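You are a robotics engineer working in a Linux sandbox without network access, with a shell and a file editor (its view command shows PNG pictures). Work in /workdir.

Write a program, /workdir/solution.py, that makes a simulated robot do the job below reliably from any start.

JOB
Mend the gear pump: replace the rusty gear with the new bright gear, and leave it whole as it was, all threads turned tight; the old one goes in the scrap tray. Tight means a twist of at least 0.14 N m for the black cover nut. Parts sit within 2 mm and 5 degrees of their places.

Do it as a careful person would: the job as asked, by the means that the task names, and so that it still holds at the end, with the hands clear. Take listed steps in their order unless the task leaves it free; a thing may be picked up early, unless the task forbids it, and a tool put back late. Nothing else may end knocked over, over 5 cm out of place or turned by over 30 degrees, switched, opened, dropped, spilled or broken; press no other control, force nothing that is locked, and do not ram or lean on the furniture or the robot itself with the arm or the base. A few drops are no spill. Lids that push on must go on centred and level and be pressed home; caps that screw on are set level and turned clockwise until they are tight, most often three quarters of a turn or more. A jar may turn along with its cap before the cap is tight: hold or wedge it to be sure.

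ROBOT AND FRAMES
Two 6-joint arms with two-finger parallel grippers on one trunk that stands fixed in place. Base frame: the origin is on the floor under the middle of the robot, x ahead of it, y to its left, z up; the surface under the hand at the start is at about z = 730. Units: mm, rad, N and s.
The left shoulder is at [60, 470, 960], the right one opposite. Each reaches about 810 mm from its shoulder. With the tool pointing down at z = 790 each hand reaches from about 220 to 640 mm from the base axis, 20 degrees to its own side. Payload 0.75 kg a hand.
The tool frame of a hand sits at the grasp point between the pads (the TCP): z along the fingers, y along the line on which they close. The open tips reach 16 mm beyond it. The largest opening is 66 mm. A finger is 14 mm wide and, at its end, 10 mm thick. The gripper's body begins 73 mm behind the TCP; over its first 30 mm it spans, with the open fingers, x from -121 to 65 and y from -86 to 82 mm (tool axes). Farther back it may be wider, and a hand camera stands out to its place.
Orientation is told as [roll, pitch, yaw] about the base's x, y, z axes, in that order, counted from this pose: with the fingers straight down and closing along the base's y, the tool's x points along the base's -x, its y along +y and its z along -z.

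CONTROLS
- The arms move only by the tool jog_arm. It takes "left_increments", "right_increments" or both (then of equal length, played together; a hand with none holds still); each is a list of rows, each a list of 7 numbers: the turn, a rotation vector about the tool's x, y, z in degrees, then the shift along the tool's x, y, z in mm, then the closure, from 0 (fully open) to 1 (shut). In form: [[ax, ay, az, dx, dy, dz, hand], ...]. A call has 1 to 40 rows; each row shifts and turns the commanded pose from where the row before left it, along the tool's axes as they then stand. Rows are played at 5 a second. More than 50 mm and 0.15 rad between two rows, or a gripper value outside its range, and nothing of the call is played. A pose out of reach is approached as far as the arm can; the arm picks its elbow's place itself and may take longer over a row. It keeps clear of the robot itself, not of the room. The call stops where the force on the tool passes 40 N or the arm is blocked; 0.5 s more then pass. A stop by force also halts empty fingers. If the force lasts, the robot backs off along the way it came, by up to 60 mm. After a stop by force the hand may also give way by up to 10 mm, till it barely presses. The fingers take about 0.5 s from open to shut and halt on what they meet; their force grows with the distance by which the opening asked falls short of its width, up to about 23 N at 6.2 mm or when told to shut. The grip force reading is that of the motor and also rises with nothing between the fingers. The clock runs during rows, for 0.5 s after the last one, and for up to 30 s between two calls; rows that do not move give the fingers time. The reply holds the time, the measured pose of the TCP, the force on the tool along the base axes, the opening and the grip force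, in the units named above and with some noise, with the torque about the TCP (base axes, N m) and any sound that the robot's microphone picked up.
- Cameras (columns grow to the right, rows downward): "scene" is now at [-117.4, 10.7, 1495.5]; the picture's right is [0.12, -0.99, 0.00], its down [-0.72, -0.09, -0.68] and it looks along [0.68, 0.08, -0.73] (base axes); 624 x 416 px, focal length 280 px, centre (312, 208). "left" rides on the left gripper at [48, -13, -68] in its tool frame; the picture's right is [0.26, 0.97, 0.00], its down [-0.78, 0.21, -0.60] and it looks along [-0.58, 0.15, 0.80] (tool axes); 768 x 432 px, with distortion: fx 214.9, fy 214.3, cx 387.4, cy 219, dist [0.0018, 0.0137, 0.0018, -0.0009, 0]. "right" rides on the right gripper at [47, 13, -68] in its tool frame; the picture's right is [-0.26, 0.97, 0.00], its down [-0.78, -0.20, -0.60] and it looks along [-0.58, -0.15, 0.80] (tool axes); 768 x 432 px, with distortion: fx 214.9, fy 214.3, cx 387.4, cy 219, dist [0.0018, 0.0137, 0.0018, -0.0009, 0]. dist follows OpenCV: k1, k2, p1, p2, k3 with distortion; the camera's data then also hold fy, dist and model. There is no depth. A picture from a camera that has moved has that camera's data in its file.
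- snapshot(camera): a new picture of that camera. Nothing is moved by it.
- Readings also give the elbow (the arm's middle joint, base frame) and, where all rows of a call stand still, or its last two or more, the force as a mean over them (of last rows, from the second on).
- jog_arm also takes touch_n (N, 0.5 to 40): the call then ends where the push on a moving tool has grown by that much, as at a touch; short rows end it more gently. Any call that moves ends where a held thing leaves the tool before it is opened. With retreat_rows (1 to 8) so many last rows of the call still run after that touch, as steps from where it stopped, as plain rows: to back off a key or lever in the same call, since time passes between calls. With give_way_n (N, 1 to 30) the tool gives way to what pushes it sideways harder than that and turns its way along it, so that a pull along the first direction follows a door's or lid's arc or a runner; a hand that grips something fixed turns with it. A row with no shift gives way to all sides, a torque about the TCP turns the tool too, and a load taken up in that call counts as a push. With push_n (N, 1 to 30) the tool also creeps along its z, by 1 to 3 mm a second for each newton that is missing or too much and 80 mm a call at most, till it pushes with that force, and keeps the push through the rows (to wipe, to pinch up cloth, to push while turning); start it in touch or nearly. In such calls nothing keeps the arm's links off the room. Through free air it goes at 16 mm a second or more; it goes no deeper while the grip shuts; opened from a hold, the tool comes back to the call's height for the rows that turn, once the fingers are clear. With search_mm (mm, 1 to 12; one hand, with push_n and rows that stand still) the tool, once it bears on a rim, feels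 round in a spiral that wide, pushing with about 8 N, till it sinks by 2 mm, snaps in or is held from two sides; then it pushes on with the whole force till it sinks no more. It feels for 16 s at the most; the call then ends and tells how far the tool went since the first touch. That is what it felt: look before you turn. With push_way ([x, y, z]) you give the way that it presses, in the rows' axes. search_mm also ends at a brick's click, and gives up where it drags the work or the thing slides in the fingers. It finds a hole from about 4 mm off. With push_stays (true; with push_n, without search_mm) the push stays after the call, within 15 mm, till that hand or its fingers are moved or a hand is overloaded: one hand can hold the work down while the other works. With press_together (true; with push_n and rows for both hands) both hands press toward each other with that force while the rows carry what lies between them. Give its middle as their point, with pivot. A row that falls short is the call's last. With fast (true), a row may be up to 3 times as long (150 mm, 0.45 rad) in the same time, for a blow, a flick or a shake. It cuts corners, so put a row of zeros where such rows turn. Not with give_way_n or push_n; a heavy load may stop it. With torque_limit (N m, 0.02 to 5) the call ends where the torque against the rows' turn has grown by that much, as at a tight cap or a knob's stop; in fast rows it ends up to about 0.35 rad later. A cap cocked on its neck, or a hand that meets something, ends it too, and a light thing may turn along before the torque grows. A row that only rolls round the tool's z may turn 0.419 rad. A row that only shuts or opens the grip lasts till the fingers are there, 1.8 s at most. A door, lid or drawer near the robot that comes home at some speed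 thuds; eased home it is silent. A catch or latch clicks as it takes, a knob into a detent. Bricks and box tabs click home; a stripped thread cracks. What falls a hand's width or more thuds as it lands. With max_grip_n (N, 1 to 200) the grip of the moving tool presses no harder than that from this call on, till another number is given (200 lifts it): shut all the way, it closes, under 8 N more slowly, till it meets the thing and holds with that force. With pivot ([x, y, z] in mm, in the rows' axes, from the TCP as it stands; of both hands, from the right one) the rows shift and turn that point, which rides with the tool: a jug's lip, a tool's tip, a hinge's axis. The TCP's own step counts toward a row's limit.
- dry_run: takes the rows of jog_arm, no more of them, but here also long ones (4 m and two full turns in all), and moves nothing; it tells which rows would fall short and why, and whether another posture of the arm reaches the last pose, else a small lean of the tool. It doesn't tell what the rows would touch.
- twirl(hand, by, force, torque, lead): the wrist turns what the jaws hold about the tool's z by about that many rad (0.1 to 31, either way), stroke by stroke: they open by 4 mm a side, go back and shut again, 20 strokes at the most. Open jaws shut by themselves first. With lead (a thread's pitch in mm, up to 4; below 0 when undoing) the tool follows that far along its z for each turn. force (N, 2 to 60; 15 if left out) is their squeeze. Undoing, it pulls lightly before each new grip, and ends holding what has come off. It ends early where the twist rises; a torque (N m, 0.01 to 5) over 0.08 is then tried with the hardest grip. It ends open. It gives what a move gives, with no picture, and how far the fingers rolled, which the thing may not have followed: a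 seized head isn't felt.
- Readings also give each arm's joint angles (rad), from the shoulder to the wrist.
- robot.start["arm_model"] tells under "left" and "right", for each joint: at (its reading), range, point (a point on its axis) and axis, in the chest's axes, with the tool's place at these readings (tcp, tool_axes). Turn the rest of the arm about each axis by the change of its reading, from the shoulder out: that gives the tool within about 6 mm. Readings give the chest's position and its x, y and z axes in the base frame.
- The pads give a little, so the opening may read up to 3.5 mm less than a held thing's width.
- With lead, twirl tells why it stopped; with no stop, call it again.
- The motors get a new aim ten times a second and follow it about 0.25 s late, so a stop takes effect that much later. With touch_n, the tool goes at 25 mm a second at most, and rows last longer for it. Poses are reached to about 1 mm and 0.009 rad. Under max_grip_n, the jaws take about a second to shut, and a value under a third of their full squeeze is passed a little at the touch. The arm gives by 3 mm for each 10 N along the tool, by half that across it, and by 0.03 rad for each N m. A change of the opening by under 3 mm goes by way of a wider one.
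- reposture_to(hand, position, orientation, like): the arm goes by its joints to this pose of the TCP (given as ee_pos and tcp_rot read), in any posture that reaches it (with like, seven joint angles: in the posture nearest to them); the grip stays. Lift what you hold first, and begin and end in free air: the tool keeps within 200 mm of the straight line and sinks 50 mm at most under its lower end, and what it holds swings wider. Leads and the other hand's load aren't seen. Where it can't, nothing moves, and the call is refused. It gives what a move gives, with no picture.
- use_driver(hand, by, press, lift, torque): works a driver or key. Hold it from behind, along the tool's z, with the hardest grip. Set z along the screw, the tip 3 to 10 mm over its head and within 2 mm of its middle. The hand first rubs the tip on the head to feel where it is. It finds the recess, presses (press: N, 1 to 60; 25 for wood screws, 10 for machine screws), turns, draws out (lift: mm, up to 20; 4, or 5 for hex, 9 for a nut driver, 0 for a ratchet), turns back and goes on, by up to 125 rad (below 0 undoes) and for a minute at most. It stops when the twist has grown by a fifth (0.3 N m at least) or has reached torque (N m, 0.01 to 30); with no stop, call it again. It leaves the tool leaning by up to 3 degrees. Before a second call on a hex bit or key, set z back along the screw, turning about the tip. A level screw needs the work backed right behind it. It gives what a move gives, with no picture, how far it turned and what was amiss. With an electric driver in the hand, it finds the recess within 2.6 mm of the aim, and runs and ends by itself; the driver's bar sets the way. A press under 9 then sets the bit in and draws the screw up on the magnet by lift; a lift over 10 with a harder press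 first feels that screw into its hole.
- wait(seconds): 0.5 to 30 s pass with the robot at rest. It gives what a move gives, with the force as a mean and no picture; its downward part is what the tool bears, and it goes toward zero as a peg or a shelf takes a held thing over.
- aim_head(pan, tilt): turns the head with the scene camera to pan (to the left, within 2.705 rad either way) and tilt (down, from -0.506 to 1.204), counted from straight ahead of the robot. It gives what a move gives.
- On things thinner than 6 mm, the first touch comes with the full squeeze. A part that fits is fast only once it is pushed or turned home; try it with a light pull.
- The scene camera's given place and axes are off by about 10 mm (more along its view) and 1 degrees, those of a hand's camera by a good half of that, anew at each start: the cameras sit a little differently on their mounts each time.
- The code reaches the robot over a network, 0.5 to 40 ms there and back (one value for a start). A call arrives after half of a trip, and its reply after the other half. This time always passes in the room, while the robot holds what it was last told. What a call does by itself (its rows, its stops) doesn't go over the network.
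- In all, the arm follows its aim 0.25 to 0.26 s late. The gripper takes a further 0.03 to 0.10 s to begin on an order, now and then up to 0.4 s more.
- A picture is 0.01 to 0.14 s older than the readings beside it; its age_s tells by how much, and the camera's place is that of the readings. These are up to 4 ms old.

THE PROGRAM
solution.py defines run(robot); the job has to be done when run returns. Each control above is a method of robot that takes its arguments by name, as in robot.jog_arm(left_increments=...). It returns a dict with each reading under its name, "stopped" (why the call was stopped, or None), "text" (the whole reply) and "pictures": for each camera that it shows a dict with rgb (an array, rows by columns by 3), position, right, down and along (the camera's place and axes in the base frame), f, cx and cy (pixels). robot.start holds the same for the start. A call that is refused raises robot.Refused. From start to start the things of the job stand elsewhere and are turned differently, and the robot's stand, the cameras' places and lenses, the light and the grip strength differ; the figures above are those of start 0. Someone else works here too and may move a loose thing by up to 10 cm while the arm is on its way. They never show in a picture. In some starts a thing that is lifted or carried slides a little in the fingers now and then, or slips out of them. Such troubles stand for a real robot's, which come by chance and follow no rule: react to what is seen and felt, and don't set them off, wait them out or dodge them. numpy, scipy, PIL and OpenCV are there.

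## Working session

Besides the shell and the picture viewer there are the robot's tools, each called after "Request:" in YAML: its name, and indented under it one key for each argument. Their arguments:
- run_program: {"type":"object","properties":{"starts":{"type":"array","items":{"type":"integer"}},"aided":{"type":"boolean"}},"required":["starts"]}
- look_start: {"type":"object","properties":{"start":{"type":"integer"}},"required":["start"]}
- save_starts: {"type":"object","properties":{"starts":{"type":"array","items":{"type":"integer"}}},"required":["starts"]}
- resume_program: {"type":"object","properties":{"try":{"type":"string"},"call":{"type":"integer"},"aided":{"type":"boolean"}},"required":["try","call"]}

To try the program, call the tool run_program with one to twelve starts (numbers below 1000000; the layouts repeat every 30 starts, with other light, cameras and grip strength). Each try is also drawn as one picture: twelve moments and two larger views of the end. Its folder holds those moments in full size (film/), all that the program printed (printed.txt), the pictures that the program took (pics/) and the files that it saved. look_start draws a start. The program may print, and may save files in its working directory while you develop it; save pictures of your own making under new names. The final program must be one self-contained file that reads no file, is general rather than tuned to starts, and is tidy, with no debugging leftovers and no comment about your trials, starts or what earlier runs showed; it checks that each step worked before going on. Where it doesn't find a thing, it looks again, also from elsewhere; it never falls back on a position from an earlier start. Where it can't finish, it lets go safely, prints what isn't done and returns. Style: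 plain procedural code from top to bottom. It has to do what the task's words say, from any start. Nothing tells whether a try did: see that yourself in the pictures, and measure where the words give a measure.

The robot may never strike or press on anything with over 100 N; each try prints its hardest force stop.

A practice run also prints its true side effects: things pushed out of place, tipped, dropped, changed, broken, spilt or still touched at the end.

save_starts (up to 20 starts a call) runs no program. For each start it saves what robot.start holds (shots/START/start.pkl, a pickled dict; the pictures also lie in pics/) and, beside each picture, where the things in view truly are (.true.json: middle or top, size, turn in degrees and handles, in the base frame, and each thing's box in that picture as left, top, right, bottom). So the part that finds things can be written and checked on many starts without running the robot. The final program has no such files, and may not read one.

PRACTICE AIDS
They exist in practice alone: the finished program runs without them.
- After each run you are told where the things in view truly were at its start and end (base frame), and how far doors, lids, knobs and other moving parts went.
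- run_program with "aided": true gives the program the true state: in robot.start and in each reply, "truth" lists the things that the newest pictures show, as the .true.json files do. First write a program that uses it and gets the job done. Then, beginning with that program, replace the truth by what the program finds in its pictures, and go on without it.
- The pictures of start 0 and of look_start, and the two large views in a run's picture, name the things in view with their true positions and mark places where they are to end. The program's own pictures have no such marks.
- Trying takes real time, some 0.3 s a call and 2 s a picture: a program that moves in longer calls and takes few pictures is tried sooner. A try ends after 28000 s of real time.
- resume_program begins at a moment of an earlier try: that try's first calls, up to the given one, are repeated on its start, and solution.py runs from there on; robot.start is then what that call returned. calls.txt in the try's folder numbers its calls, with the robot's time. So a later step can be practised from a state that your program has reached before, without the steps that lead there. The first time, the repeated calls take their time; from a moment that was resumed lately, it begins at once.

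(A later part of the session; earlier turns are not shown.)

```bash
cd /workdir && cat src/b_see.py
```

```text
# ---------------------------------------------------------------- pictures

def snap(camera):
    picture = call('snapshot', camera=camera)['pictures'][camera]
    return dict(picture, image=np.asarray(picture['rgb'], np.float32))


def project(picture, points):
    depth = np.maximum(points[..., 2], 1e-3)
    x, y = points[..., 0] / depth, points[..., 1] / depth
    k1, k2, p1, p2, k3 = picture.get('dist', np.zeros(5))
    r2 = np.minimum(x * x + y * y, 9)
    s = 1 + r2 * (k1 + r2 * (k2 + r2 * k3))
    return np.stack([picture['f'] * (x * s + 2 * p1 * x * y + p2 * (r2 + 2 * x * x)) + picture['cx'],
                     picture.get('fy', picture['f']) * (y * s + p1 * (r2 + 2 * y * y) + 2 * p2 * x * y) + picture['cy']], -1)


def sample(image, pixels):
    spots = pixels.reshape(-1, 2).astype(np.float32)
    count = len(spots)
    spots = np.vstack([spots, np.zeros((1000 - count % 1000, 2), np.float32)]).reshape(-1, 1000, 2)
    values = cv2.remap(image, spots[..., 0], spots[..., 1], cv2.INTER_LINEAR, borderMode=cv2.BORDER_REPLICATE)
    return values.reshape((-1,) + image.shape[2:])[:count].reshape(pixels.shape[:-1] + image.shape[2:])


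def clear_of(mask, pixels, border=5):
    ok = ((pixels > border) & (pixels < np.array(mask.shape[::-1]) - border - 1)).all(-1)
    index = pixels.round().astype(int) * ok[..., None]
    return ok & (mask[index[..., 1], index[..., 0]] == 0)


def blot(mask, picture, points):
    """Mark the outline of a convex thing, given in the camera's axes."""
    points = points[points[:, 2] > 0.25 * np.hypot(points[:, 0], points[:, 1])]
    if len(points) > 2:
        cv2.fillConvexPoly(mask, cv2.convexHull(project(picture, points).round().astype(np.int32)), 1)


def plan_view(picture, view, centre, half, scale):
    """The picture laid on the level plane through a point: rows run along x, columns along y."""
    ticks = np.arange(-half, half + scale / 2, scale)
    grid = np.stack(np.meshgrid(ticks, ticks, [0.0], indexing='ij'), -1)[:, :, 0] + centre
    points = put(view, grid)
    pixels = project(picture, points)
    seen = (points[..., 2] > 0.3 * norm(points[..., :2], axis=-1)) & clear_of(picture['hidden'], pixels, 2)
    return sample(picture['image'], pixels), seen, grid


def soft(x):
    return 1 / (1 + np.exp(-np.clip(x, -30, 30)))


def yellowness(c):
    return (np.minimum(c[..., 0], 1.3 * c[..., 1]) - c[..., 2]) / (c[..., 0] + 12)


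def gold(c):
    return soft((yellowness(c) - 0.5) / 0.04)


def yellow(c):
    return soft(((c[..., 1] - c[..., 2]) / (c[..., 0] + 12) - 0.46) / 0.03)


def blue(c):
    return soft(((c[..., 2] - c[..., 0]) / (c[..., 2] + 12) - 0.35) / 0.05)


def red(c):
    return soft((c[..., 0] / (c[..., 1:].max(-1) + 8) - 2.1) / 0.1)


def teal(c):
    return soft((c[..., 2] / (c[..., 0] + 4) - 1.25) / 0.05) * (c[..., 2] < 1.55 * c[..., 1])


def brighter(a, b, ratio, spread):
    return soft((a.sum(-1) / (b.sum(-1) + 10) - ratio) / spread)


EDGES = {
    'any': lambda inner, outer: 1.0,
    'gold': lambda inner, outer: gold(inner) * (1 - gold(outer)),
    'blue': lambda inner, outer: blue(inner) * (1 - blue(outer)),
    'red': lambda inner, outer: red(inner) * (1 - red(outer)),
    'wall': lambda inner, outer: blue(inner) + gold(inner),
    'dark': lambda inner, outer: brighter(outer, inner, 1.35, 0.08),
    'label': lambda inner, outer: 2 * soft((np.minimum(yellowness(inner), yellowness(outer)) - 0.35) / 0.04),
    'plate': lambda inner, outer: (soft((outer[..., 0] / (inner[..., 0] + 3) - 1.25) / 0.08)
                                   * (1 - gold(outer)) * (1 - blue(inner)) * (1 - blue(outer))),
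}


def rounded_box(half_x, half_y, radius, step=3.5):
    """Points round a rectangle with round corners, and their outward normals."""
    points, normals = [], []
    for k, (corner, side) in enumerate(zip(((1, 1), (-1, 1), (-1, -1), (1, -1)), ((0, 1), (-1, 0), (0, -1), (1, 0)))):
        angles = (k + (np.arange(6 if radius else 0) + 0.5) / 6) * np.pi / 2
        normals.append(np.c_[np.cos(angles), np.sin(angles)])
        points.append(np.multiply(corner, (half_x - radius, half_y - radius)) + radius * normals[-1])
        length = (half_y if k % 2 else half_x) - max(radius, 1.5)
        along = np.linspace(-length, length, int(2 * length / step) + 2)
        points.append(np.multiply(side, (half_x, half_y)) + np.outer(along, (-side[1], side[0])))
        normals.append(np.tile(side, (len(along), 1)))
    return np.vstack(points), np.vstack(normals)


def circle(radius, centre=(0, 0), count=16):
    angles = np.arange(count) * 2 * np.pi / count
    normals = np.c_[np.cos(angles), np.sin(angles)]
    return np.asarray(centre)[:2] + radius * normals, normals


def prism(shape, low, high):
    points = shape[0]
    return np.vstack([np.c_[points, np.full(len(points), z)] for z in (low, high)])


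def silhouette(shape, low, high, eye):
    """Outline of an upright prism seen from above: points, tangents and outward directions."""
    points, normals = shape
    near = ((eye[:2] - points) * normals).sum(1) > 0
    return (np.c_[points, np.where(near, low, high)], np.c_[-normals[:, 1], normals[:, 0], np.zeros(len(points))],
            np.c_[normals, np.where(near, -1, 1) * (high > low)])


def face(shape, z):
    return silhouette(shape, z, z, np.zeros(3))


def hull(corners, view):
    """Outline of a convex thing from any side: points, tangents and outward directions."""
    seen = put(view, corners)
    ring = corners[cv2.convexHull(np.float32(seen[:, :2] / np.maximum(seen[:, 2:], 1)), returnPoints=False)[:, 0]]
    sides, step = np.roll(ring, -1, axis=0) - ring, np.ptp(corners, axis=0).sum() / 30
    marks = [(k, share) for k, side in enumerate(sides) for count in [int(norm(side) / step + 0.7)]
             for share in (np.arange(count) + 1) / (count + 1)]
    points = np.array([ring[k] + share * sides[k] for k, share in marks])
    return points, np.array([sides[k] / norm(sides[k]) for k, _ in marks]), points - corners.mean(0)


def wall(shape, height, eye):
    """Outline of the part of a prism's wall that faces the eye: points, tangents and outward directions."""
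    points, normals = shape
    near = ((eye[:2] - points) * normals).sum(1) > 0
    tangents = np.c_[-normals[:, 1], normals[:, 0], np.zeros(len(points))]
    lines = [(np.r_[points[k], z], tangents[k], (0, 0, z - height / 2)) for k in np.flatnonzero(near) for z in (0, height)]
    lines += [(np.r_[points[k], z], (0, 0, 1), np.r_[normals[k], 0])
              for k in np.flatnonzero(near != np.roll(near, 1)) for z in np.arange(2, height - 1, 2.0)]
    return [np.array(part, float) for part in zip(*lines)]


def moved(shape, by):
    return shape[0] + by, shape[1]


def joined(*shapes):
    return tuple(np.vstack(part) for part in zip(*shapes))


def repeated(points, normals, count):
    """A shape made of one piece, turned round its middle so many times."""
    turns = [turn((0, 0, k * 2 * np.pi / count))[:2, :2].T for k in range(count)]
    normals = np.array(normals) / norm(normals, axis=1)[:, None]
    return joined(*[(np.array(points) @ r, normals @ r) for r in turns])


def edge_pixels(picture, view, points, tangents, outward):
    pixels = project(picture, put(view, points))
    along = project(picture, put(view, points + 0.05 * tangents)) - pixels
    normals = np.c_[along[:, 1], -along[:, 0]] / (norm(along, axis=1)[:, None] + 1e-12)
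    out = project(picture, put(view, points + 0.05 * outward)) - pixels
    return pixels, normals * np.where((normals * out).sum(1) < 0, -1, 1)[:, None]


def edge_field(colours, seen):
    """Each pixel's edge as a complex number of twice its direction; strong edges have the length 1."""
    rows, columns = np.gradient(cv2.GaussianBlur(np.log(colours + 20), (0, 0), 1.1), axis=(0, 1))
    field = ((rows + 1j * columns) ** 2).sum(2)
    return (field * seen / (abs(field) + 0.002)).astype(np.complex64)


def match(picture, view, centre, half, scale, shape, yaws):
    """How well a flat shape's outline fits the picture's edges at each place of a level plane, and at which turn."""
    size = int(norm(shape[0], axis=1).max() / scale) + 2
    colours, seen, grid = plan_view(picture, view, centre, half + size * scale, scale)
    field, scores = edge_field(colours, seen), []
    for yaw in yaws:
        spin = np.exp(1j * yaw)
        spots = shape[0] @ (1, 1j) * spin / scale
        kernel = np.zeros((2 * size + 1, 2 * size + 1), np.complex64)
        np.add.at(kernel, (spots.real.round().astype(int) + size, spots.imag.round().astype(int) + size),
                  (shape[1] @ (1, 1j) * spin) ** 2 / len(spots))
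        scores.append(sum(cv2.filter2D(part(field).copy(), -1, part(kernel).copy()) for part in (np.real, np.imag)))
    scores, inside = np.array(scores), (slice(size, -size), slice(size, -size))
    return scores.max(0)[inside], np.array(yaws)[scores.argmax(0)][inside], grid[inside]


def peaks(score, size, least, most):
    found = (score == cv2.dilate(score, np.ones((size, size), np.uint8))) & (score > least)
    return np.argwhere(found)[np.argsort(-score[found])[:most]]


def patches(mask, grid):
    """Middle, direction, length, breadth and area of each patch of a plan view's mask."""
    for contour in cv2.findContours(mask.astype(np.uint8), cv2.RETR_EXTERNAL, cv2.CHAIN_APPROX_NONE)[0]:
        points = grid[contour[:, 0, 1], contour[:, 0, 0], :2].astype(np.float32)
        middle, size, angle = cv2.minAreaRect(points)
        yaw = wrap(np.radians(angle) + (size[0] > size[1]) * np.pi / 2, np.pi)
        yield middle, yaw, max(size), min(size), cv2.contourArea(cv2.convexHull(points))


def opened(mask, size):
    return cv2.morphologyEx(mask.astype(np.uint8), cv2.MORPH_OPEN, np.ones((size, size), np.uint8))


def find_patch(picture, view, centre, half, colour, length, breadth, slack):
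    """Middle and direction of the patch of that colour and size, or None. Its long side lies along y."""
    colours, seen, grid = plan_view(picture, view, centre, half, 2.0)
    found = [(abs(long - length) + abs(short - breadth), *middle, yaw)
             for middle, yaw, long, short, area in patches(opened((colour(colours) > 0.5) & seen, 3), grid)
             if area > 0.45 * length * breadth]
    if not found or min(found)[0] > slack:
        return None
    _, x, y, yaw = min(found)
    return flat(x, y, centre[2], yaw)


def find_edges(image, pixels, normals, reach, kind):
    steps = np.arange(-reach - 3, reach + 3.01, 0.5)
    across = np.c_[-normals[:, 1], normals[:, 0]]
    lines = pixels[:, None] + steps[None, :, None] * normals[:, None]
    profile = sum(sample(image, lines + k * across[:, None]) for k in (-1, 0, 1)) / 3
    slope = 2 * norm(gaussian_filter1d(profile, 1.4, order=1, axis=1), axis=2)
    middle = slope[:, 6:-6]
    score = ((middle >= slope[:, 5:-7]) & (middle > slope[:, 7:-5])) * np.minimum(middle, 12)
    score = score * EDGES[kind](profile[:, 1:-11], profile[:, 11:-1]) * np.exp(-0.5 * (steps[6:-6] / reach) ** 2)
    best, each = score.argmax(1), np.arange(len(pixels))
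    a, b, c = (slope[each, best + k] for k in (5, 6, 7))
    offset = steps[best + 6] + 0.5 * np.clip(0.5 * (a - c) / np.minimum(a - 2 * b + c, -1e-6), -1, 1)
    return pixels + offset[:, None] * normals, score[each, best] > 1.5


def fit_edges(picture, view, model, spread, reaches):
    """Refine a thing's pose in the camera. Gives the pose, its information matrix and the share of edges met."""
    first, tiny = view, np.array([0.01, 0.01, 0.01, 1e-4, 1e-4, 1e-4])
    for reach in reaches:
        found = []
        for kind, lines, mask in model(view):
            pixels, normals = edge_pixels(picture, view, *lines)
            edges, ok = find_edges(picture['image'], pixels, normals, reach, kind)
            seen = clear_of(mask, pixels) & (put(view, lines[0])[:, 2] > 15)
            ok &= clear_of(picture['hidden'], edges)
            seen &= ok | (kind != 'label')    # the cover's underside has none
            found.append((lines[0][seen], edges[seen], normals[seen], ok[seen]))
        points, edges, normals, ok = (np.concatenate(part) for part in zip(*found))
        scale = max(0.4, reach / 5)
        for _ in range(4):
            miss = [((project(picture, put(view @ nudge(d), points)) - edges) * normals).sum(1)
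                    for d in (np.zeros(6), *np.diag(tiny))]
            slopes = (np.array(miss[1:]) - miss[0]).T / tiny
            weight = ok / (scale ** 2 + miss[0] ** 2)
            info = slopes.T @ (slopes * weight[:, None])
            pull = slopes.T @ (weight * miss[0]) + six_of(inv(first) @ view) / spread ** 2
            view = view @ nudge(-np.linalg.solve(info + np.diag(1 / spread ** 2), pull))
    met = ok & (abs(miss[0]) < 0.8)
    picture['met'] = (points, edges, met)
    return view, info, met.sum() / max(len(met), 20)


# ---------------------------------------------------------------- the hands' cameras

def finger_lines(width):
    """The three edges of each finger that the hand's camera sees, in the tool's axes."""
    for side in (-1, 1):
        inner = side * (width / 2 - 0.06)
        yield (8.5, inner + side * 2.08, 15.8), (0.201, side * 0.433, -1), np.arange(2, 34, 1.5), (1, side, 1)
        yield (8.5, inner, 15.8), (-1, 0, 0), np.linspace(2, 7.8, 8), (0, -0.3 * side, 1)
        yield (-1.3, inner, 15.8), (-0.363, side * 0.101, -1), np.arange(3, 44, 2.0), (-1, -side, 0)


def finger_edges(width):
    parts = [(start + np.outer(steps, way), np.tile(way, (len(steps), 1)), np.tile(out, (len(steps), 1)))
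             for start, way, steps, out in finger_lines(width)]
    return [np.vstack(part) for part in zip(*parts)]


def hide_fingers(h, picture):
    mask = np.zeros(picture['image'].shape[:2], np.uint8)
    lines, steps = list(finger_lines(HAND[h]['width'])), np.arange(0, 75, 3.0)
    for side, outer, inner in ((-1, lines[0], lines[2]), (1, lines[3], lines[5])):
        points = np.vstack([start + np.outer(steps, way) for start, way, _, _ in (outer, inner)])
        points = put(inv(HAND[h]['mount']), points)
        pixels = project(picture, points[points[:, 2] > 0.3 * norm(points[:, :2], axis=1)])
        pixels = np.vstack([pixels, pixels[0] + (300 * side, 400), pixels[0] + (500 * side, 60)])
        cv2.fillConvexPoly(mask, cv2.convexHull(pixels.round().astype(np.int32)), 1)
    picture['hidden'] = cv2.dilate(mask, np.ones((7, 7), np.uint8))


def hand_picture(h):
    picture = snap(h)
    hide_fingers(h, picture)
    return picture


def locate_camera(h, shots):
    """Find where the camera sits on the hand from pictures of the fingers at known openings."""
    side = 1 if h == 'left' else -1
    axes = Rot.from_matrix([[0.256 * side, -0.776, -0.577], [0.967, 0.205 * side, 0.153 * side], [0, -0.597, 0.803]])
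    usual = frame((46.4, -12.5 * side, -67.6), axes.as_matrix())
    best = np.zeros(3)
    for step, count in ((2.4, 8), (0.8, 3)):
        ticks = np.arange(-count, count + 1) * step
        trials, score = best + np.stack(np.meshgrid(ticks, ticks, ticks), -1).reshape(-1, 3), 0
< truncated lines 316-403 >
...= frame(axes=turn((0, -np.pi / 2, 0)) @ turn((0, 0, np.pi / 6 * (kind_of(name) == 'nut'))))
    return shifted(pose, -foot_of(name, pose))


def period(name):
    return 2 * np.pi / KINDS[kind_of(name)]['turns']


def part_model(kind, picture):
    height, mask = KINDS[kind]['height'], picture['hidden']

    def model(view):
        eye = inv(view)[:3, 3]
        if kind == 'nut':
            return [('dark', silhouette(HEXAGON, 0, height, eye), mask)]
        if kind == 'gear':
            return [('any', face(TEETH, height), mask)]
        if kind == 'tray':
            return [('red', face(RIM, height), mask)]
        if kind == 'housing':
            inner = joined(HOLES, POCKET)
            return [('blue', silhouette(OUTLINE, 0, height, eye), mask), ('blue', face((inner[0], -inner[1]), height), mask)]
        return [('gold', silhouette(OUTLINE, 0, height, eye), mask), ('label', face(LABEL, height), mask),
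                ('dark', face(HOLES, height), mask)]
    return model


def gear_guesses(picture, view, centre, half):
    scale = 0.5 if half < 30 else 0.75
    score, yaws, grid = match(picture, view, centre + (0, 0, 28), half, scale, TEETH, np.arange(12) * TOOTH / 12)
    return [(score[i, j], flat(*grid[i, j, :2], centre[2], yaws[i, j])) for i, j in peaks(score, 41, 0.25, 4)]


def dark_spots(picture, view, centre, half):
    """Middles of the dark patches of a nut's size, also where they touch a shadow or a seam."""
    colours, seen, grid = plan_view(picture, view, centre + (0, 0, 5.5), half + 20, 0.75)
    grey, spots = colours.max(2), []
    for darkness, size in ((0.5, 3), (0.5, 9), (0.3, 3)) if seen.any() else ():
        for middle, _, long, short, area in patches(opened((grey < darkness * np.percentile(grey[seen], 70)) & seen, size), grid):
            if 11 < short and long < 30 and area > 100 and all(norm(np.subtract(middle, spot)) > 4 for spot in spots):
                spots.append(middle)
    return spots


def guesses(kind, picture, view, centre, half):
    """Rough poses, each with its score, at which such a part may stand on the level plane through a point."""
    if kind == 'gear':
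        return gear_guesses(picture, view, centre, half)
    if kind == 'nut':
        return [(1, flat(*spot, centre[2], yaw)) for spot in dark_spots(picture, view, centre, half) for yaw in np.radians([0, 15, 30, 45])]
    top = centre + (0, 0, KINDS[kind]['height'])
    shape, colour = {'cover': (joined(OUTLINE, LABEL), gold), 'housing': (joined(OUTLINE, POCKET), blue), 'tray': (RIM, red)}[kind]
    score, yaws, grid = match(picture, view, top, half, 1.5, shape, np.arange(48) * np.pi / 48)
    colours, seen, _ = plan_view(picture, view, top, half, 1.5)
    score = score * np.minimum(cv2.blur(colour(colours) * seen, (41, 41)), 0.25)
    return [(score[i, j], flat(*grid[i, j, :2], centre[2], yaws[i, j] + flip))
            for i, j in peaks(score, 21, 0.03, 2) for flip in (0, np.pi)]


def is_rusty(picture, view):
    teeth = np.vstack([circle(radius, count=10)[0] for radius in (11, 13, 15)]) @ turn((0, 0, TOOTH / 2))[:2, :2]
    colour = np.median(sample(picture['image'], project(picture, put(view, np.c_[teeth, np.full(30, 28)]))), axis=0)
    return colour[0] > 1.17 * colour[1]


def refined(name, picture, view, rough, spread):
    """Those of some rough poses that the part's edges bear out, each after the share of edges met, the best first."""
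    kind, found = kind_of(name), []
    for guess in rough:
        seen, _, share = fit_edges(picture, view @ guess, part_model(kind, picture), spread,
                                   {'gear': (2, 2, 2), 'nut': (4, 2, 2)}.get(kind, (10, 6, 4, 2, 2)))
        pose = inv(view) @ seen
        if share > 0.6 and (kind != 'gear' or tilt_of(pose) > 0.2 or is_rusty(picture, seen) == (name == 'old gear')):
            found.append((share, pose))
    return sorted(found, key=lambda item: -item[0])


def see_part(name, picture, view, centre, half):
    """Poses at which a part stands upright on the level plane through a point."""
    kind = kind_of(name)
    spread = np.array([4, 4, 0.5, 0.004, 0.004, 0.3] if kind == 'nut' else [4, 4, 1.5, 0.004, 0.004, 0.08])
    rough = [pose for _, pose in guesses(kind, picture, view, centre, half)]
    return [(share, flat(*pose[:3, 3], yaw_of(pose))) for share, pose in refined(name, picture, view, rough, spread)]


def likely_places(kind, picture, view, centre, half):
    """Where a level plane shows a slab's colour, or edges as dense as those of a gear's teeth."""
    colours, seen, grid = plan_view(picture, view, centre, half + 15, 1.0)
    if kind == 'gear':
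        signs = abs(edge_field(colours, seen)) * (1 - blue(colours)) * (1 - gold(colours)) * (1 - red(colours))
    else:
        signs = (gold if kind == 'cover' else blue)(colours) * seen
    score = cv2.GaussianBlur(signs.astype(np.float32), (0, 0), KINDS[kind]['half'][1] * 0.45)
    return [grid[i, j] for i, j in peaks(score, 35, 0.25, 6 if kind == 'gear' else 2)]


def see_tumbled(name, picture, view, centre, half):
    """Poses at which a part lies askew, with its middle near the level plane through a point."""
    kind, rough = kind_of(name), []
    eye, height = inv(view)[:3, 3], KINDS[kind]['height']
    for place in likely_places(kind, picture, view, centre, half):
        for tilt in np.radians([0, 22, 45] if kind == 'gear' else [0, 17, 34]):
            for heading in np.linspace(0, 2 * np.pi, int(20 * np.sin(tilt)) + 1, endpoint=False):
                plane = frame(place, turn(tilt * np.array([np.cos(heading), np.sin(heading), 0]))) @ flat(0, 0, -height / 2)
                if plane[:3, 2] @ (eye - place) > 0.45 * norm(eye - place):
                    rough += [(score, plane @ pose) for score, pose in guesses(kind, picture, view @ plane, np.zeros(3), 30)]
    rough = [pose for _, pose in sorted(rough, key=lambda item: -item[0])[:24]]
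    found = refined(name, picture, view, rough, np.array([5, 5, 8, 0.15, 0.15, 0.08]))
    return [(share, pose) for share, pose in found if share > (0.78 if kind == 'gear' else 0.66)]


def see_on_side(name, picture, view, centre, half):
    """Poses at which a nut or a slab lies on its side on the level plane through a point."""
    kind, side, found = kind_of(name), on_side(name), []

    def outline(view):
        return [('dark' if kind == 'nut' else 'gold', hull(corners_of(name, side), view), picture['hidden'])]

    def rims(view):    # a face that is seen at a slant mirrors what is round it
        points, *ways = wall(OUTLINE, KINDS[kind]['height'], inv(view @ side)[:3, 3])
        return [('wall', [put(side, points)] + [way @ side[:3, :3].T for way in ways], picture['hidden'])]

    if kind == 'nut':
        places, reaches = dark_spots(picture, view, centre, half), (4, 2, 2)
    else:
        places, reaches = likely_places(kind, picture, view, centre + (0, 0, 43), half), (16, 10, 6, 4, 2, 2)
    for place in places:
        for model in {'nut': [outline], 'housing': [rims], 'cover': [outline, rims]}[kind]:
            for heading in np.arange(12) * np.pi / 12:
                seen, _, share = fit_edges(picture, view @ flat(*place[:2], centre[2], heading), model,
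                                           np.array([10, 10, 0.5, 0.004, 0.004, 0.3]), reaches)
                pose = inv(view) @ seen
                if share > (0.8 if kind == 'nut' else 0.74):
                    found.append((share, flat(*pose[:3, 3], yaw_of(pose)) @ side))
    return found


def see_lying(picture, view, centre, half):
    """Poses at which a gear may lie on its side on a level plane: blocks of parallel ribs that end on every side."""
    colours, seen, grid = plan_view(picture, view, centre + (0, 0, 19), half + 30, 1.0)
    field = edge_field(colours, seen) * (1 - blue(colours)) * (1 - gold(colours)) * (1 - red(colours))
    rows, columns = np.mgrid[-32:33:2, -32:33:2]
    headings, scores = np.arange(36) * np.pi / 36, []
    for heading in headings:
        along, across = rows * np.cos(heading) + columns * np.sin(heading), columns * np.cos(heading) - rows * np.sin(heading)
        boxes = [soft(2 * np.minimum(length - abs(along - a), breadth - abs(across - b))) for a, b, length, breadth in
                 ((0, 9, 14, 10), (0, -9, 14, 10), (22, 0, 5, 19), (-22, 0, 5, 19), (0, 27, 14, 4), (0, -27, 14, 4))]
        ribs = cv2.pyrDown(np.maximum(-(field * np.complex64(np.exp(-2j * heading))).real, 0) ** 2)
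        means = [cv2.filter2D(ribs, -1, box / box.sum()) for box in boxes]
        scores.append(np.sqrt(np.maximum(means[0] * means[1], 0)) - 0.6 * np.maximum(*means[2:4]) - 0.3 * np.maximum(*means[4:]))
    scores, found = np.array(scores), []
    for i, j in peaks(scores.max(0), 17, 0.2, 4):
        pose = flat(*grid[2 * i, 2 * j], headings[scores[:, i, j].argmax()])
        eye = inv(view @ pose)[:3, 3]
        found.append((scores[:, i, j].max(), pose @ flat(14 * eye[0] / eye[2], 0, -19) @ on_side('gear')))
    return found


def is_face_down(h):
    """Whether the held cover shows the two bores of its underside."""
    picture, view = hand_picture(h), inv(HAND[h]['mount']) @ HAND[h]['held']
    bores, plain = (sample(picture['image'], project(picture, put(view, face(shape, 15.6)[0])))[:, 0]
                    for shape in (joined(*[circle(2.5, shaft) for shaft in SHAFTS]), rounded_box(18, 28, 0)))
    #D say('bores', np.percentile(bores, 70) / np.median(plain), truth('cover'))
    return np.percentile(bores, 70) < 0.75 * np.median(plain)


def see_load(h, picture):
    """Where the held part now is in the hand, or None. It may have slid towards the finger tips."""
    hand, best = HAND[h], None
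    kind = kind_of(hand['load'])
    spread = np.array([0.8, 0.8, 1.2, 0.03, 0.03, 0.03] if kind == 'nut' else [2.5, 2.5, 2.5, 0.05, 0.05, 0.06])
    side = flip(kind) if (inv(hand['held']) @ hand['mount'])[2, 3] < 0 else np.eye(4)
    for slide in (0, 2, 4, -2, 6, 8, -4, 10, 12, 14, 16, 18, 20, 22, -7, -10, -13, -16):
        guess = inv(hand['mount']) @ shifted(hand['held'], (0, 0, slide)) @ side
        seen, _, share = fit_edges(picture, guess, part_model(kind, picture), spread, (4, 3, 2, 2))
        if share > (0.77 if slide and kind == 'nut' else 0.55) and (best is None or share > best[0] + 0.08):
            best = share, hand['mount'] @ seen @ side
        if share > 0.85:
            break
    #D say('load', hand['load'], best and best[0], best and six_of(best[1] @ inv(hand['held']))[3:] * 57.3, best and best[1][:3, 3])


def load_mask(h, picture):
    hand, mask = HAND[h], np.zeros_like(picture['hidden'])
    if hand['load']:
        kind = KINDS[kind_of(hand['load'])]
        shape = rounded_box(kind['half'][0] + 2, kind['half'][1] + 2, min(kind['half'][0], 15))
        blot(mask, picture, put(inv(hand['mount']) @ hand['held'], prism(shape, -6, kind['height'] + 1)))
    return mask


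def pump_model(picture):
    on = WORLD['on pump']

    def model(view):
        eye, parts = inv(view)[:3, 3], []
        posts = picture['hidden'].copy()
        for stud in STUDS:
            blot(posts, picture, put(view, prism(circle(8.5 if 'cover' in on else 5, stud), HOUSING_TOP * ('housing' in on) + 15.6 * ('cover' in on), STUD_TOP + 2)))
        block = posts.copy()
        blot(block, picture, put(view, prism(rounded_box(30.5, 57, 13), TABLE + 8, COVER_TOP if 'housing' in on else 0)))
        parts.append(('plate', silhouette(PLATE, TABLE, TABLE + 8, eye), block))
        if 'housing' in on:
            lines = silhouette(OUTLINE, 0, HOUSING_TOP, eye)
            parts.append(('blue', [part[(lines[0][:, 2] == 0) | ('cover' not in on)] for part in lines], posts))
        if 'cover' in on:
            parts.append(('gold', silhouette(OUTLINE, HOUSING_TOP, COVER_TOP, eye), posts))
            parts.append(('label', face(LABEL, COVER_TOP), posts))
        return parts
    return model


def camera(h):
    return tool(h) @ HAND[h]['mount']


def calibrate():
    """Fit both arms' joint offsets, the cameras' seats and the pump's place to all views of the pump so far."""
    hands = [(h, hand) for h, hand in HAND.items() if hand['views']]

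    def misses(x):
        pump, parts = inv(flat(*(WORLD['pump guess'] + x[:4]))), []
        for (h, hand), own in zip(hands, x[4:].reshape(-1, 12)):
            mount = nudge(own[6:]) @ hand['finger mount']
            parts += [whiten @ six_of(pump @ forward(h, q + own[:6]) @ mount @ view) for q, view, whiten in hand['views']]
        return np.concatenate(parts)

    spread = np.r_[30, 30, 1.5, 0.1, ([0.05] * 6 + [0.5, 0.3, 0.7, 0.004, 0.004, 0.004]) * len(hands)]
    guess = np.concatenate([six_of(WORLD['pump'])[[0, 1, 2, 5]] - WORLD['pump guess']]
                           + [np.r_[hand['offsets'], six_of(hand['mount'] @ inv(hand['finger mount']))] for _, hand in hands])
    x = robust_fit(misses, guess, spread, 12 if len(hands[-1][1]['views']) < 4 else 4)
    WORLD['pump'] = flat(*(WORLD['pump guess'] + x[:4]))
    for (_, hand), own in zip(hands, x[4:].reshape(-1, 12)):
        hand.update(offsets=own[:6], mount=nudge(own[6:]) @ hand['finger mount'], fix=np.eye(4))


def look_at_pump(h, rough=False, learn=False):
    """Take a picture and correct the hand's pose by where the pump is seen."""
    hand, picture = HAND[h], hand_picture(h)
    picture['hidden'] |= load_mask(h, picture)
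    view = inv(camera(h)) @ WORLD['pump']
    if rough:
        cover = find_patch(picture, view, np.array([0, 0, COVER_TOP]), 130, gold, 113, 63, 50)
        if cover is None:
            return None
        view = view @ cover @ flat(0, 0, -COVER_TOP)
        for model in (lambda v: pump_model(picture)(v)[1:3], pump_model(picture)):
            view = fit_edges(picture, view, model, np.array([10, 10, 10, 0.06, 0.06, 0.06]), (15, 10, 6, 4, 3))[0]
    if learn:
        view, info, share = fit_edges(picture, view, pump_model(picture), np.array([3, 3, 3, 0.02, 0.02, 0.02]), (7, 4, 2, 2))
    else:
        view, info, share = fit_edges(picture, view, pump_model(picture), np.array([0.6, 0.6, 0.6, 0.003, 0.003, 0.003]), (3, 2, 2))
    picture['share'] = share
    if share < (0.68 if learn else 0.4):
        return None
    lever = inv(WORLD['pump']) @ tool(h)
    swing = np.eye(6)
    swing[:3, 3:] = np.cross(lever[:3, 3] + (0, 0, 60), np.eye(3)).T
    wobble = swing @ np.diag(np.array([0.3, 0.3, 0.5, 0.002, 0.002, 0.002]) ** 2) @ swing.T
    blur = 4 * inv(info + np.diag(1 / np.array([30, 30, 30, 0.3, 0.3, 0.3]) ** 2))
    if learn:
        hand['views'].append((hand['q'], view, inv(np.linalg.cholesky(blur + wobble))))
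        calibrate()
    hand['fix'] = np.eye(4)
    seen = six_of(inv(WORLD['pump']) @ camera(h) @ view)
    hand['fix'] = WORLD['pump'] @ inv(nudge(2 * wobble @ np.linalg.solve(2 * wobble + blur, seen))) @ inv(WORLD['pump'])
    picture['view'], picture['seen'] = inv(camera(h)) @ WORLD['pump'], seen
    return picture
```

```bash
cd /workdir && sed -n 312,406p src/b_see.py
```

```text
    best = np.zeros(3)
    for step, count in ((2.4, 8), (0.8, 3)):
        ticks = np.arange(-count, count + 1) * step
        trials, score = best + np.stack(np.meshgrid(ticks, ticks, ticks), -1).reshape(-1, 3), 0
        for picture, width in shots:
            grey = cv2.GaussianBlur(np.log(picture['image'].mean(2) + 10), (0, 0), 1.5)
            lines = [part[::2] for part in finger_edges(width)]
            normals = edge_pixels(picture, inv(usual), *lines)[1] * (2 + step)
            pixels = project(picture, (lines[0][None] - (usual[:3, 3] + trials)[:, None]) @ usual[:3, :3])
            score = score + np.clip(sample(grey, pixels + normals) - sample(grey, pixels - normals), -0.3, 0.7).mean(1)
        best = trials[score.argmax()]
    guess = np.r_[best, 0, 0, 0]

    def mount(x):
        return frame(usual[:3, 3] + x[:3], turn(x[3:]) @ usual[:3, :3])

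    for reach in (5, 3, 2):
        found = []
        for picture, width in shots:
            lines = finger_edges(width)
            pixels, normals = edge_pixels(picture, inv(mount(guess)), *lines)
            found.append((picture, lines[0], normals, *find_edges(picture['image'], pixels, normals, reach, 'dark')))

        def misses(x):
            return np.concatenate([((project(picture, put(inv(mount(x)), points)) - edges) * normals).sum(1)[ok]
                                   for picture, points, normals, edges, ok in found]) / 0.25

        guess = robust_fit(misses, guess, np.array([8, 8, 8, 0.005, 0.005, 0.005]))
    HAND[h]['mount'] = HAND[h]['finger mount'] = mount(guess)
    return (abs(misses(guess)) < 3).sum() / sum(len(part[1]) for part in found)


# ---------------------------------------------------------------- the pump and its parts
# The pump's frame lies in the top face of its body, under the middle of the cover, with y towards the single stud.
# A part's frame lies in the middle of its foot.

TABLE = -47.3
HOUSING_TOP = 28.1
COVER_TOP = 43.7
SHAFT_TOP = 35.5
STUD_TOP = 54.0
STUDS = np.array([(0.0, 45.5), (-17.5, -43.5), (17.5, -43.5)])
SHAFTS = np.array([(0.0, -16.5), (0.0, 15.5)])
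TOOTH = np.pi / 5

OUTLINE = rounded_box(28.85, 55.5, 13)
PLATE = moved(rounded_box(49.8, 84.9, 0, 4.5), (-0.15, -0.4))
LABEL = moved(rounded_box(10.05, 25.15, 0), (0.1, 1.45))
RIM = rounded_box(45, 55, 12)
HOLES = joined(*[circle(4.5, stud, 12) for stud in STUDS])
POCKET = joined(*[[part[side * circle(1, count=32)[1][:, 1] > -0.7] for part in circle(19.75, shaft, 32)]
                  for side, shaft in zip((-1, 1), SHAFTS)])
HEXAGON = repeated([(y, 6.5) for y in (-2.6, -1.3, 0, 1.3, 2.6)], [(0, 1)] * 5, 6)
TEETH = repeated([(side * x, y) for side in (-1, 1) for x, y in ((2.12, 13.5), (2.0, 15), (1.72, 16.5), (1.15, 18))] + [(0, 19.0)],
                 [(side, y) for side in (-1, 1) for y in (0.05, 0.17, 0.3, 0.42)] + [(0, 1)], 10)

KINDS = {
    'nut': dict(shape=circle(7.5, count=6), height=11.0, half=(7.5, 7.5), turns=6, opening=24, grip=(0, 0, 18.0), pads=11),
    'gear': dict(shape=TEETH, height=28.0, half=(19, 19), turns=10, opening=54, grip=(0, 0, 22.0), pads=8),
    'housing': dict(shape=OUTLINE, height=28.1, half=(29, 55.5), turns=1, opening=66, grip=(0, -3, 22.0), pads=0),
    'cover': dict(shape=OUTLINE, height=15.6, half=(29, 55.5), turns=1, opening=66, grip=(0, -3, 18.0), pads=0),
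    'tray': dict(shape=RIM, height=28.0, half=(47, 57), turns=2),
    'carton': dict(shape=rounded_box(28, 28, 2), height=20.0, half=(30, 30), turns=4),
}


def kind_of(name):
    return name.split()[-1]


def middle_of(name, pose):
    return put(pose, (0, 0, KINDS[kind_of(name)]['height'] / 2))


def corners_of(name, pose):
    kind = KINDS[kind_of(name)]
    return put(pose, prism(kind['shape'], 0, kind['height']))


def foot_of(name, pose):
    """The point under a part's middle, at the height of its lowest corner."""
    return np.r_[middle_of(name, pose)[:2], corners_of(name, pose)[:, 2].min()]


def flip(name):
    """A part's frame as taken from its other face."""
    return frame((0, 0, KINDS[kind_of(name)]['height']), turn((0, np.pi, 0)))


def on_side(name):
    """The pose of a part that lies on its side at the origin, with its faces towards x and -x."""
    pose = frame(axes=turn((0, -np.pi / 2, 0)) @ turn((0, 0, np.pi / 6 * (kind_of(name) == 'nut'))))
    return shifted(pose, -foot_of(name, pose))
```

```bash
cd /workdir && cat src/c_task.py
```

```text
# ---------------------------------------------------------------- the bench

REST = {'left': hand_pose((260, 380, 960), -1.0), 'right': hand_pose((270, -340, 960), 1.0)}
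BENCH_TOP = 730.0
BENCH_MIDDLE = np.array([430.0, 40.0])
GAZES = [(0.1, 0.85), (0.35, 0.8), (-0.25, 0.8), (0.1, 0.7)]


def table_z():
    return WORLD['pump'][2, 3] + TABLE


def on_pump(x, y, z, yaw=0.0):
    """An upright pose of the hand, in the pump's frame."""
    return WORLD['pump'] @ hand_pose((x, y, z), yaw)


def scene_picture():
    picture = snap('scene')
    picture['hidden'] = np.zeros(picture['image'].shape[:2], np.uint8)
    axes = Rot.from_matrix(np.c_[picture['right'], picture['down'], picture['along']]).as_matrix()
    picture['view'] = inv(WORLD['scene fix'] @ frame(picture['position'], axes))
    return picture


def spot_from_head(colour, height, size):
    """Look for a patch of that colour and size on the bench, turning the head until it is seen."""
    for gaze in [None] + GAZES:
        if gaze:
            call('aim_head', pan=gaze[0], tilt=gaze[1])
        picture = scene_picture()
        found = find_patch(picture, picture['view'], np.r_[BENCH_MIDDLE - (0, 70), height], 300, colour, *size)
        if found is not None:
            return found
    return None


def survey():
    """Note where the bench is bare, where the tray and the carton stand, and what the hands have to keep off."""
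    for h in HAND:
        withdraw(h)
    picture = scene_picture()
    for name, colour, height, size in (('tray', red, 22, (112, 96, 50)), ('carton', teal, 15, (60, 54, 35))):
        found = spot_from_head(colour, table_z() + height, size)
        if found is not None:
            WORLD['parts'][name] = at_height(found, table_z())
    colours, seen, grid = plan_view(picture, picture['view'], np.r_[BENCH_MIDDLE, table_z() + 110], 270, 2.0)
    WORLD['tall'] = [(flat(*middle), (22, 22), table_z() + 150)
                     for middle, _, long, short, _ in patches(opened((yellow(colours) > 0.5) & seen, 3), grid)
                     if long > 30 and short < 42 and beside(np.r_[middle, 0], WORLD['pump'], (31, 58)) > 25]
    colours, seen, grid = plan_view(picture, picture['view'], np.r_[BENCH_MIDDLE, table_z()], 540, 3.0)
    colours = np.log(cv2.GaussianBlur(colours, (0, 0), 1.0) + 8)
    tints = np.dstack([colours[..., 0] - colours[..., 1], colours[..., 1] - colours[..., 2], colours[..., 1]])
    wood = np.median(tints[seen & (abs(grid[..., 0] - 380) < 130) & (abs(grid[..., 1] - 40) < 300)], axis=0)
    taken = opened((abs(tints - wood) > (0.1, 0.13, 0.6)).any(2) | ~seen, 4)
    WORLD['bench'] = taken, grid
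    unknown = opened(taken, 9) & (grid[..., 0] < 560)
    for box, half, _ in obstacles():
        unknown &= beside(grid, box, half) > 80
    for row, column, rows, columns, _ in cv2.connectedComponentsWithStats(opened(unknown, 7).T)[2][1:]:
        low, high = grid[row, column, :2], grid[row + rows - 1, column + columns - 1, :2]
        WORLD['tall'].append((flat(*(low + high) / 2), (high - low) / 2, table_z() + 125))
    #D say('tall', [(t[:2, 3] - WORLD['pump'][:2, 3], half) for t, half, _ in WORLD['tall']])


def obstacles(skip=None):
    """Boxes that the hands keep off, the robot's own deck among them: pose, half sizes and the height of the top."""
    pump = WORLD['pump']
    boxes = [(pump, (31, 58), pump[2, 3] + STUD_TOP + 2), (pump @ flat(-44, 0), (14, 36), pump[2, 3] - 8),
             (pump, (50, 86), table_z() + 8), (np.eye(4), (188, 700), table_z() + 122)] + WORLD['tall']
    for name, pose in WORLD['parts'].items():
        kind, middle = KINDS[kind_of(name)], middle_of(name, pose)
        top = corners_of(name, pose)[:, 2].max()
        if name == 'tray':
            boxes += [(pose, kind['half'], table_z() + 4)] + [(pose @ flat(*way * (43, 53)), (46, 56) - abs(way) * (43, 53), top)
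                                                              for way in circle(1, count=4)[1]]
        elif name != skip:
            boxes.append((flat(*middle, yaw_of(pose)), kind['half'], top))
    return boxes


def beside(points, pose, half):
    """Level distance from points to a box."""
    return norm(np.maximum(abs(put(inv(pose), points)[..., :2]) - half, 0), axis=-1)


def clearance(pose, opening, skip):
    """How near the open hand comes to the things on the bench, or its body to the bench itself; below 0 where it is in them."""
    back = np.array([0.0, 10, 20, 35, 50, 80])
    fingers = [np.c_[x * (7 + 0.25 * back), y * (opening / 2 + 4 + 0.36 * back), 16 - back] for x in (-1, 1) for y in (-1, 1)]
    body = put(pose, [(x, y, -73) for x in (-30, 30) for y in (-86, -43, 43, 86)] + [(65, y, -68) for y in (-25, 25)]
               + [(x, y, -98) for x in (-60, -90, -121) for y in (-25, 25)])
    points = np.vstack([put(pose, np.vstack(fingers)), body])
    gaps = np.vstack([np.c_[abs(put(inv(box), points)[:, :2]) - half, points[:, 2] - top]
                      for box, half, top in obstacles(skip) if top > pose[2, 3] - 17] + [(99, 99, 99)])
    return min(body[:, 2].min() - table_z() - 5, (norm(np.maximum(gaps, 0), axis=1) + np.minimum(gaps.max(1), 0)).min())


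def bare_spot(half, cost):
    """The cheapest place at which a box of these half sizes would stand on bare bench."""
    taken, grid = WORLD['bench']
    for box, size, _ in obstacles():
        taken = taken | (beside(grid, box, size) < 1)
    free = cv2.dilate(taken, np.ones((2 * (half[0] // 3) + 1, 2 * (half[1] // 3) + 1), np.uint8)) == 0
    free &= grid[..., 0] > 258
    for box, size, _ in WORLD['tall']:
        free &= beside(grid + (30, 0, 0), box, np.add(size, 95)) > 0
    room = 3 * cv2.distanceTransform(free.astype(np.uint8), cv2.DIST_L2, 3)[free]
    if not free.any():
        raise Trouble('there is no room on the bench')
    places = grid[free]
    return places[np.argmin(cost(places) + 3 * np.maximum(10 - room, 0) + 9 * np.maximum(span('left', places) - 570, 0))]


def span(h, places):
    return norm(places[..., :2] - HAND[h]['points'][0, :2], axis=-1)


def parking_place(h, name):
    """A bare place for a part, within reach of this hand and of the left one; a gear is put where both hands reach it."""
    kind = kind_of(name)
    half = {'nut': (18, 27), 'gear': (33, 33)}.get(kind, (63, 54))
    if kind == 'gear' or h == 'right':
        return bare_spot(half, lambda places: np.maximum(span('right', places), 504 + 0.1 * span('right', places))
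                         + 2 * np.maximum(80 - beside(places, WORLD['pump'], (31, 58)), 0))
    wish = put(WORLD['pump'], {'housing': (-120, 90, 0), 'cover': (-120, 176, 0), 'nut': (-125, 250, 0)}[kind])
    return bare_spot(half, lambda places: norm((places - wish)[:, :2] * (1, 3), axis=1)
                     + 8 * (kind == 'nut') * np.maximum(wish[1] - places[:, 1] - 8, 0))


# ---------------------------------------------------------------- moving about

def route(h, pose, extra):
    """Poses that lead to a pose, high enough over all that stands near the way."""
    if pose is None:
        raise Trouble('a place is out of reach of the %s hand' % h)
    hand, now = HAND[h], tool(h)
    hang, girth = 18, 69
    if hand['load']:
        hang = max(hang - 4, *(p[2, 3] - foot_of(hand['load'], p @ hand['held'])[2] for p in (now, pose))) + 4
        girth = max(girth, norm(corners_of(hand['load'], hand['held'])[:, :2], axis=1).max() + 20)
    lean = np.sin(max(tilt_of(now), tilt_of(pose)))
    way, high = np.linspace(now[:3, 3], pose[:3, 3], 25), max(now[2, 3], pose[2, 3])
    if norm((way[-1] - way[0])[:2]) > 12 or norm(gap(pose, now)[3:]) > 0.2:
        for box, half, top in obstacles():
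            distance = beside(way, box, half).min()
            if distance < 135 + 60 * lean:
                high = max(high, top + 12 + max(hang + 15 * lean if distance < girth else -65, 125 * lean - 65))
    poses = [within_reach(h, at_height(p, high + extra)) for p in (now, pose)]
    if any(p is None for p in poses):
        raise Trouble('the %s hand cannot get to %s' % (h, pose[:3, 3].round()))
    return poses + [pose]


def travel(h, pose, **options):
    """Go to a pose; by a higher way if something is met. The move ends where a load slips out."""
    for extra in (0, 40):
        if not glide(h, *route(h, pose, extra), **options) or HAND[h]['load'] and not holding(h):
            return
    raise Trouble('the way of the %s hand is blocked' % h)


def arrives(h, pose, **options):
    """Go to a pose that there may be no way to."""
    try:
        travel(h, pose, **options)
    except Trouble:
        #D say('no way', traceback.format_exc()[-120:])
        return False
    return True


def withdraw(h):
    if norm(gap(REST[h], tool(h))[:3]) > 30:
        travel(h, REST[h], step=40)
        if not HAND[h]['load']:
            jaws(h, OPENING)


def facing(h, place):
    """The turn of the hand at which its camera is on the shoulder's side."""
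    way = outward(h, place)
    return np.arctan2(way[1], way[0])


def view_pose(h, place, distance, yaw):
    return within_reach(h, hand_pose(place + (0, 0, distance), yaw), distance)


# ---------------------------------------------------------------- getting ready

def learn_camera(h):
    for place in ((300, 220, 900), (330, 200, 930), (290, 150, 890)):
        glide(h, hand_pose(np.multiply(place, (1, 1 if h == 'left' else -1, 1)), 0), step=40)
        shots = []
        for width in (14, 40, OPENING):
            jaws(h, width, rest=4)
            shots.append((snap(h), HAND[h]['width']))
        share = locate_camera(h, shots)
        #D say('fingers', h, share, HAND[h]['mount'][:3, 3])
        if share > 0.6:
            return
    raise Trouble('the %s camera does not show its fingers' % h)


def find_pump():
    for h in HAND:
        glide(h, REST[h], step=40)
    cover = spot_from_head(gold, BENCH_TOP - TABLE + COVER_TOP, (113, 63, 50))
    if cover is None:
        raise Trouble('the pump is not to be seen')
    WORLD['pump'] = raised(cover, -COVER_TOP)
    WORLD['pump guess'] = six_of(WORLD['pump'])[[0, 1, 2, 5]]


def learn_arm(h, views):
    """Look at the pump from all sides, to learn how the arm truly stands."""
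    learn_camera(h)
    for x, y, distance, yaw in views:
        pose = view_pose(h, put(WORLD['pump'], (x, y, COVER_TOP)), distance, yaw + yaw_of(WORLD['pump']))
        if pose is not None:
            travel(h, pose)
            picture = look_at_pump(h, rough=len(HAND[h]['views']) < 3, learn=True)
            #D say('view', h, picture and picture['share'], picture and picture['seen'] * U, np.degrees(HAND[h]['offsets']), six_of(WORLD['pump']))
    if len(HAND[h]['views']) < len(views) // 2:
        raise Trouble('the %s camera does not show the pump' % h)


def get_ready():
    WORLD.update({'on pump': {'housing', 'cover'}, 'parts': {}, 'fitted': {}, 'tall': [], 'failed grips': [],
                  'missed at': np.zeros(3), 'scene fix': np.eye(4)})
    find_pump()
    rough = WORLD['pump']
    learn_arm('left', [(-35, 0, 96, 0), (-60, 60, 66, -0.8), (-5, 60, 61, -1.57), (-70, 10, 46, 0), (-10, 30, 46, 0.2),
                       (-25, -20, 56, 0.8), (0, -30, 51, 1.57), (0, -20, 46, -0.4)])
    withdraw('left')
    learn_arm('right', [(0, 0, 130, 0.6), (10, 0, 100, 0), (0, -30, 100, 1.57), (-20, -30, 70, 0.9), (0, -20, 90, -0.8),
                        (-80, -40, 80, 0.3)])
    WORLD['scene fix'] = frame(WORLD['pump'][:3, 3] - rough[:3, 3])
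    survey()
```

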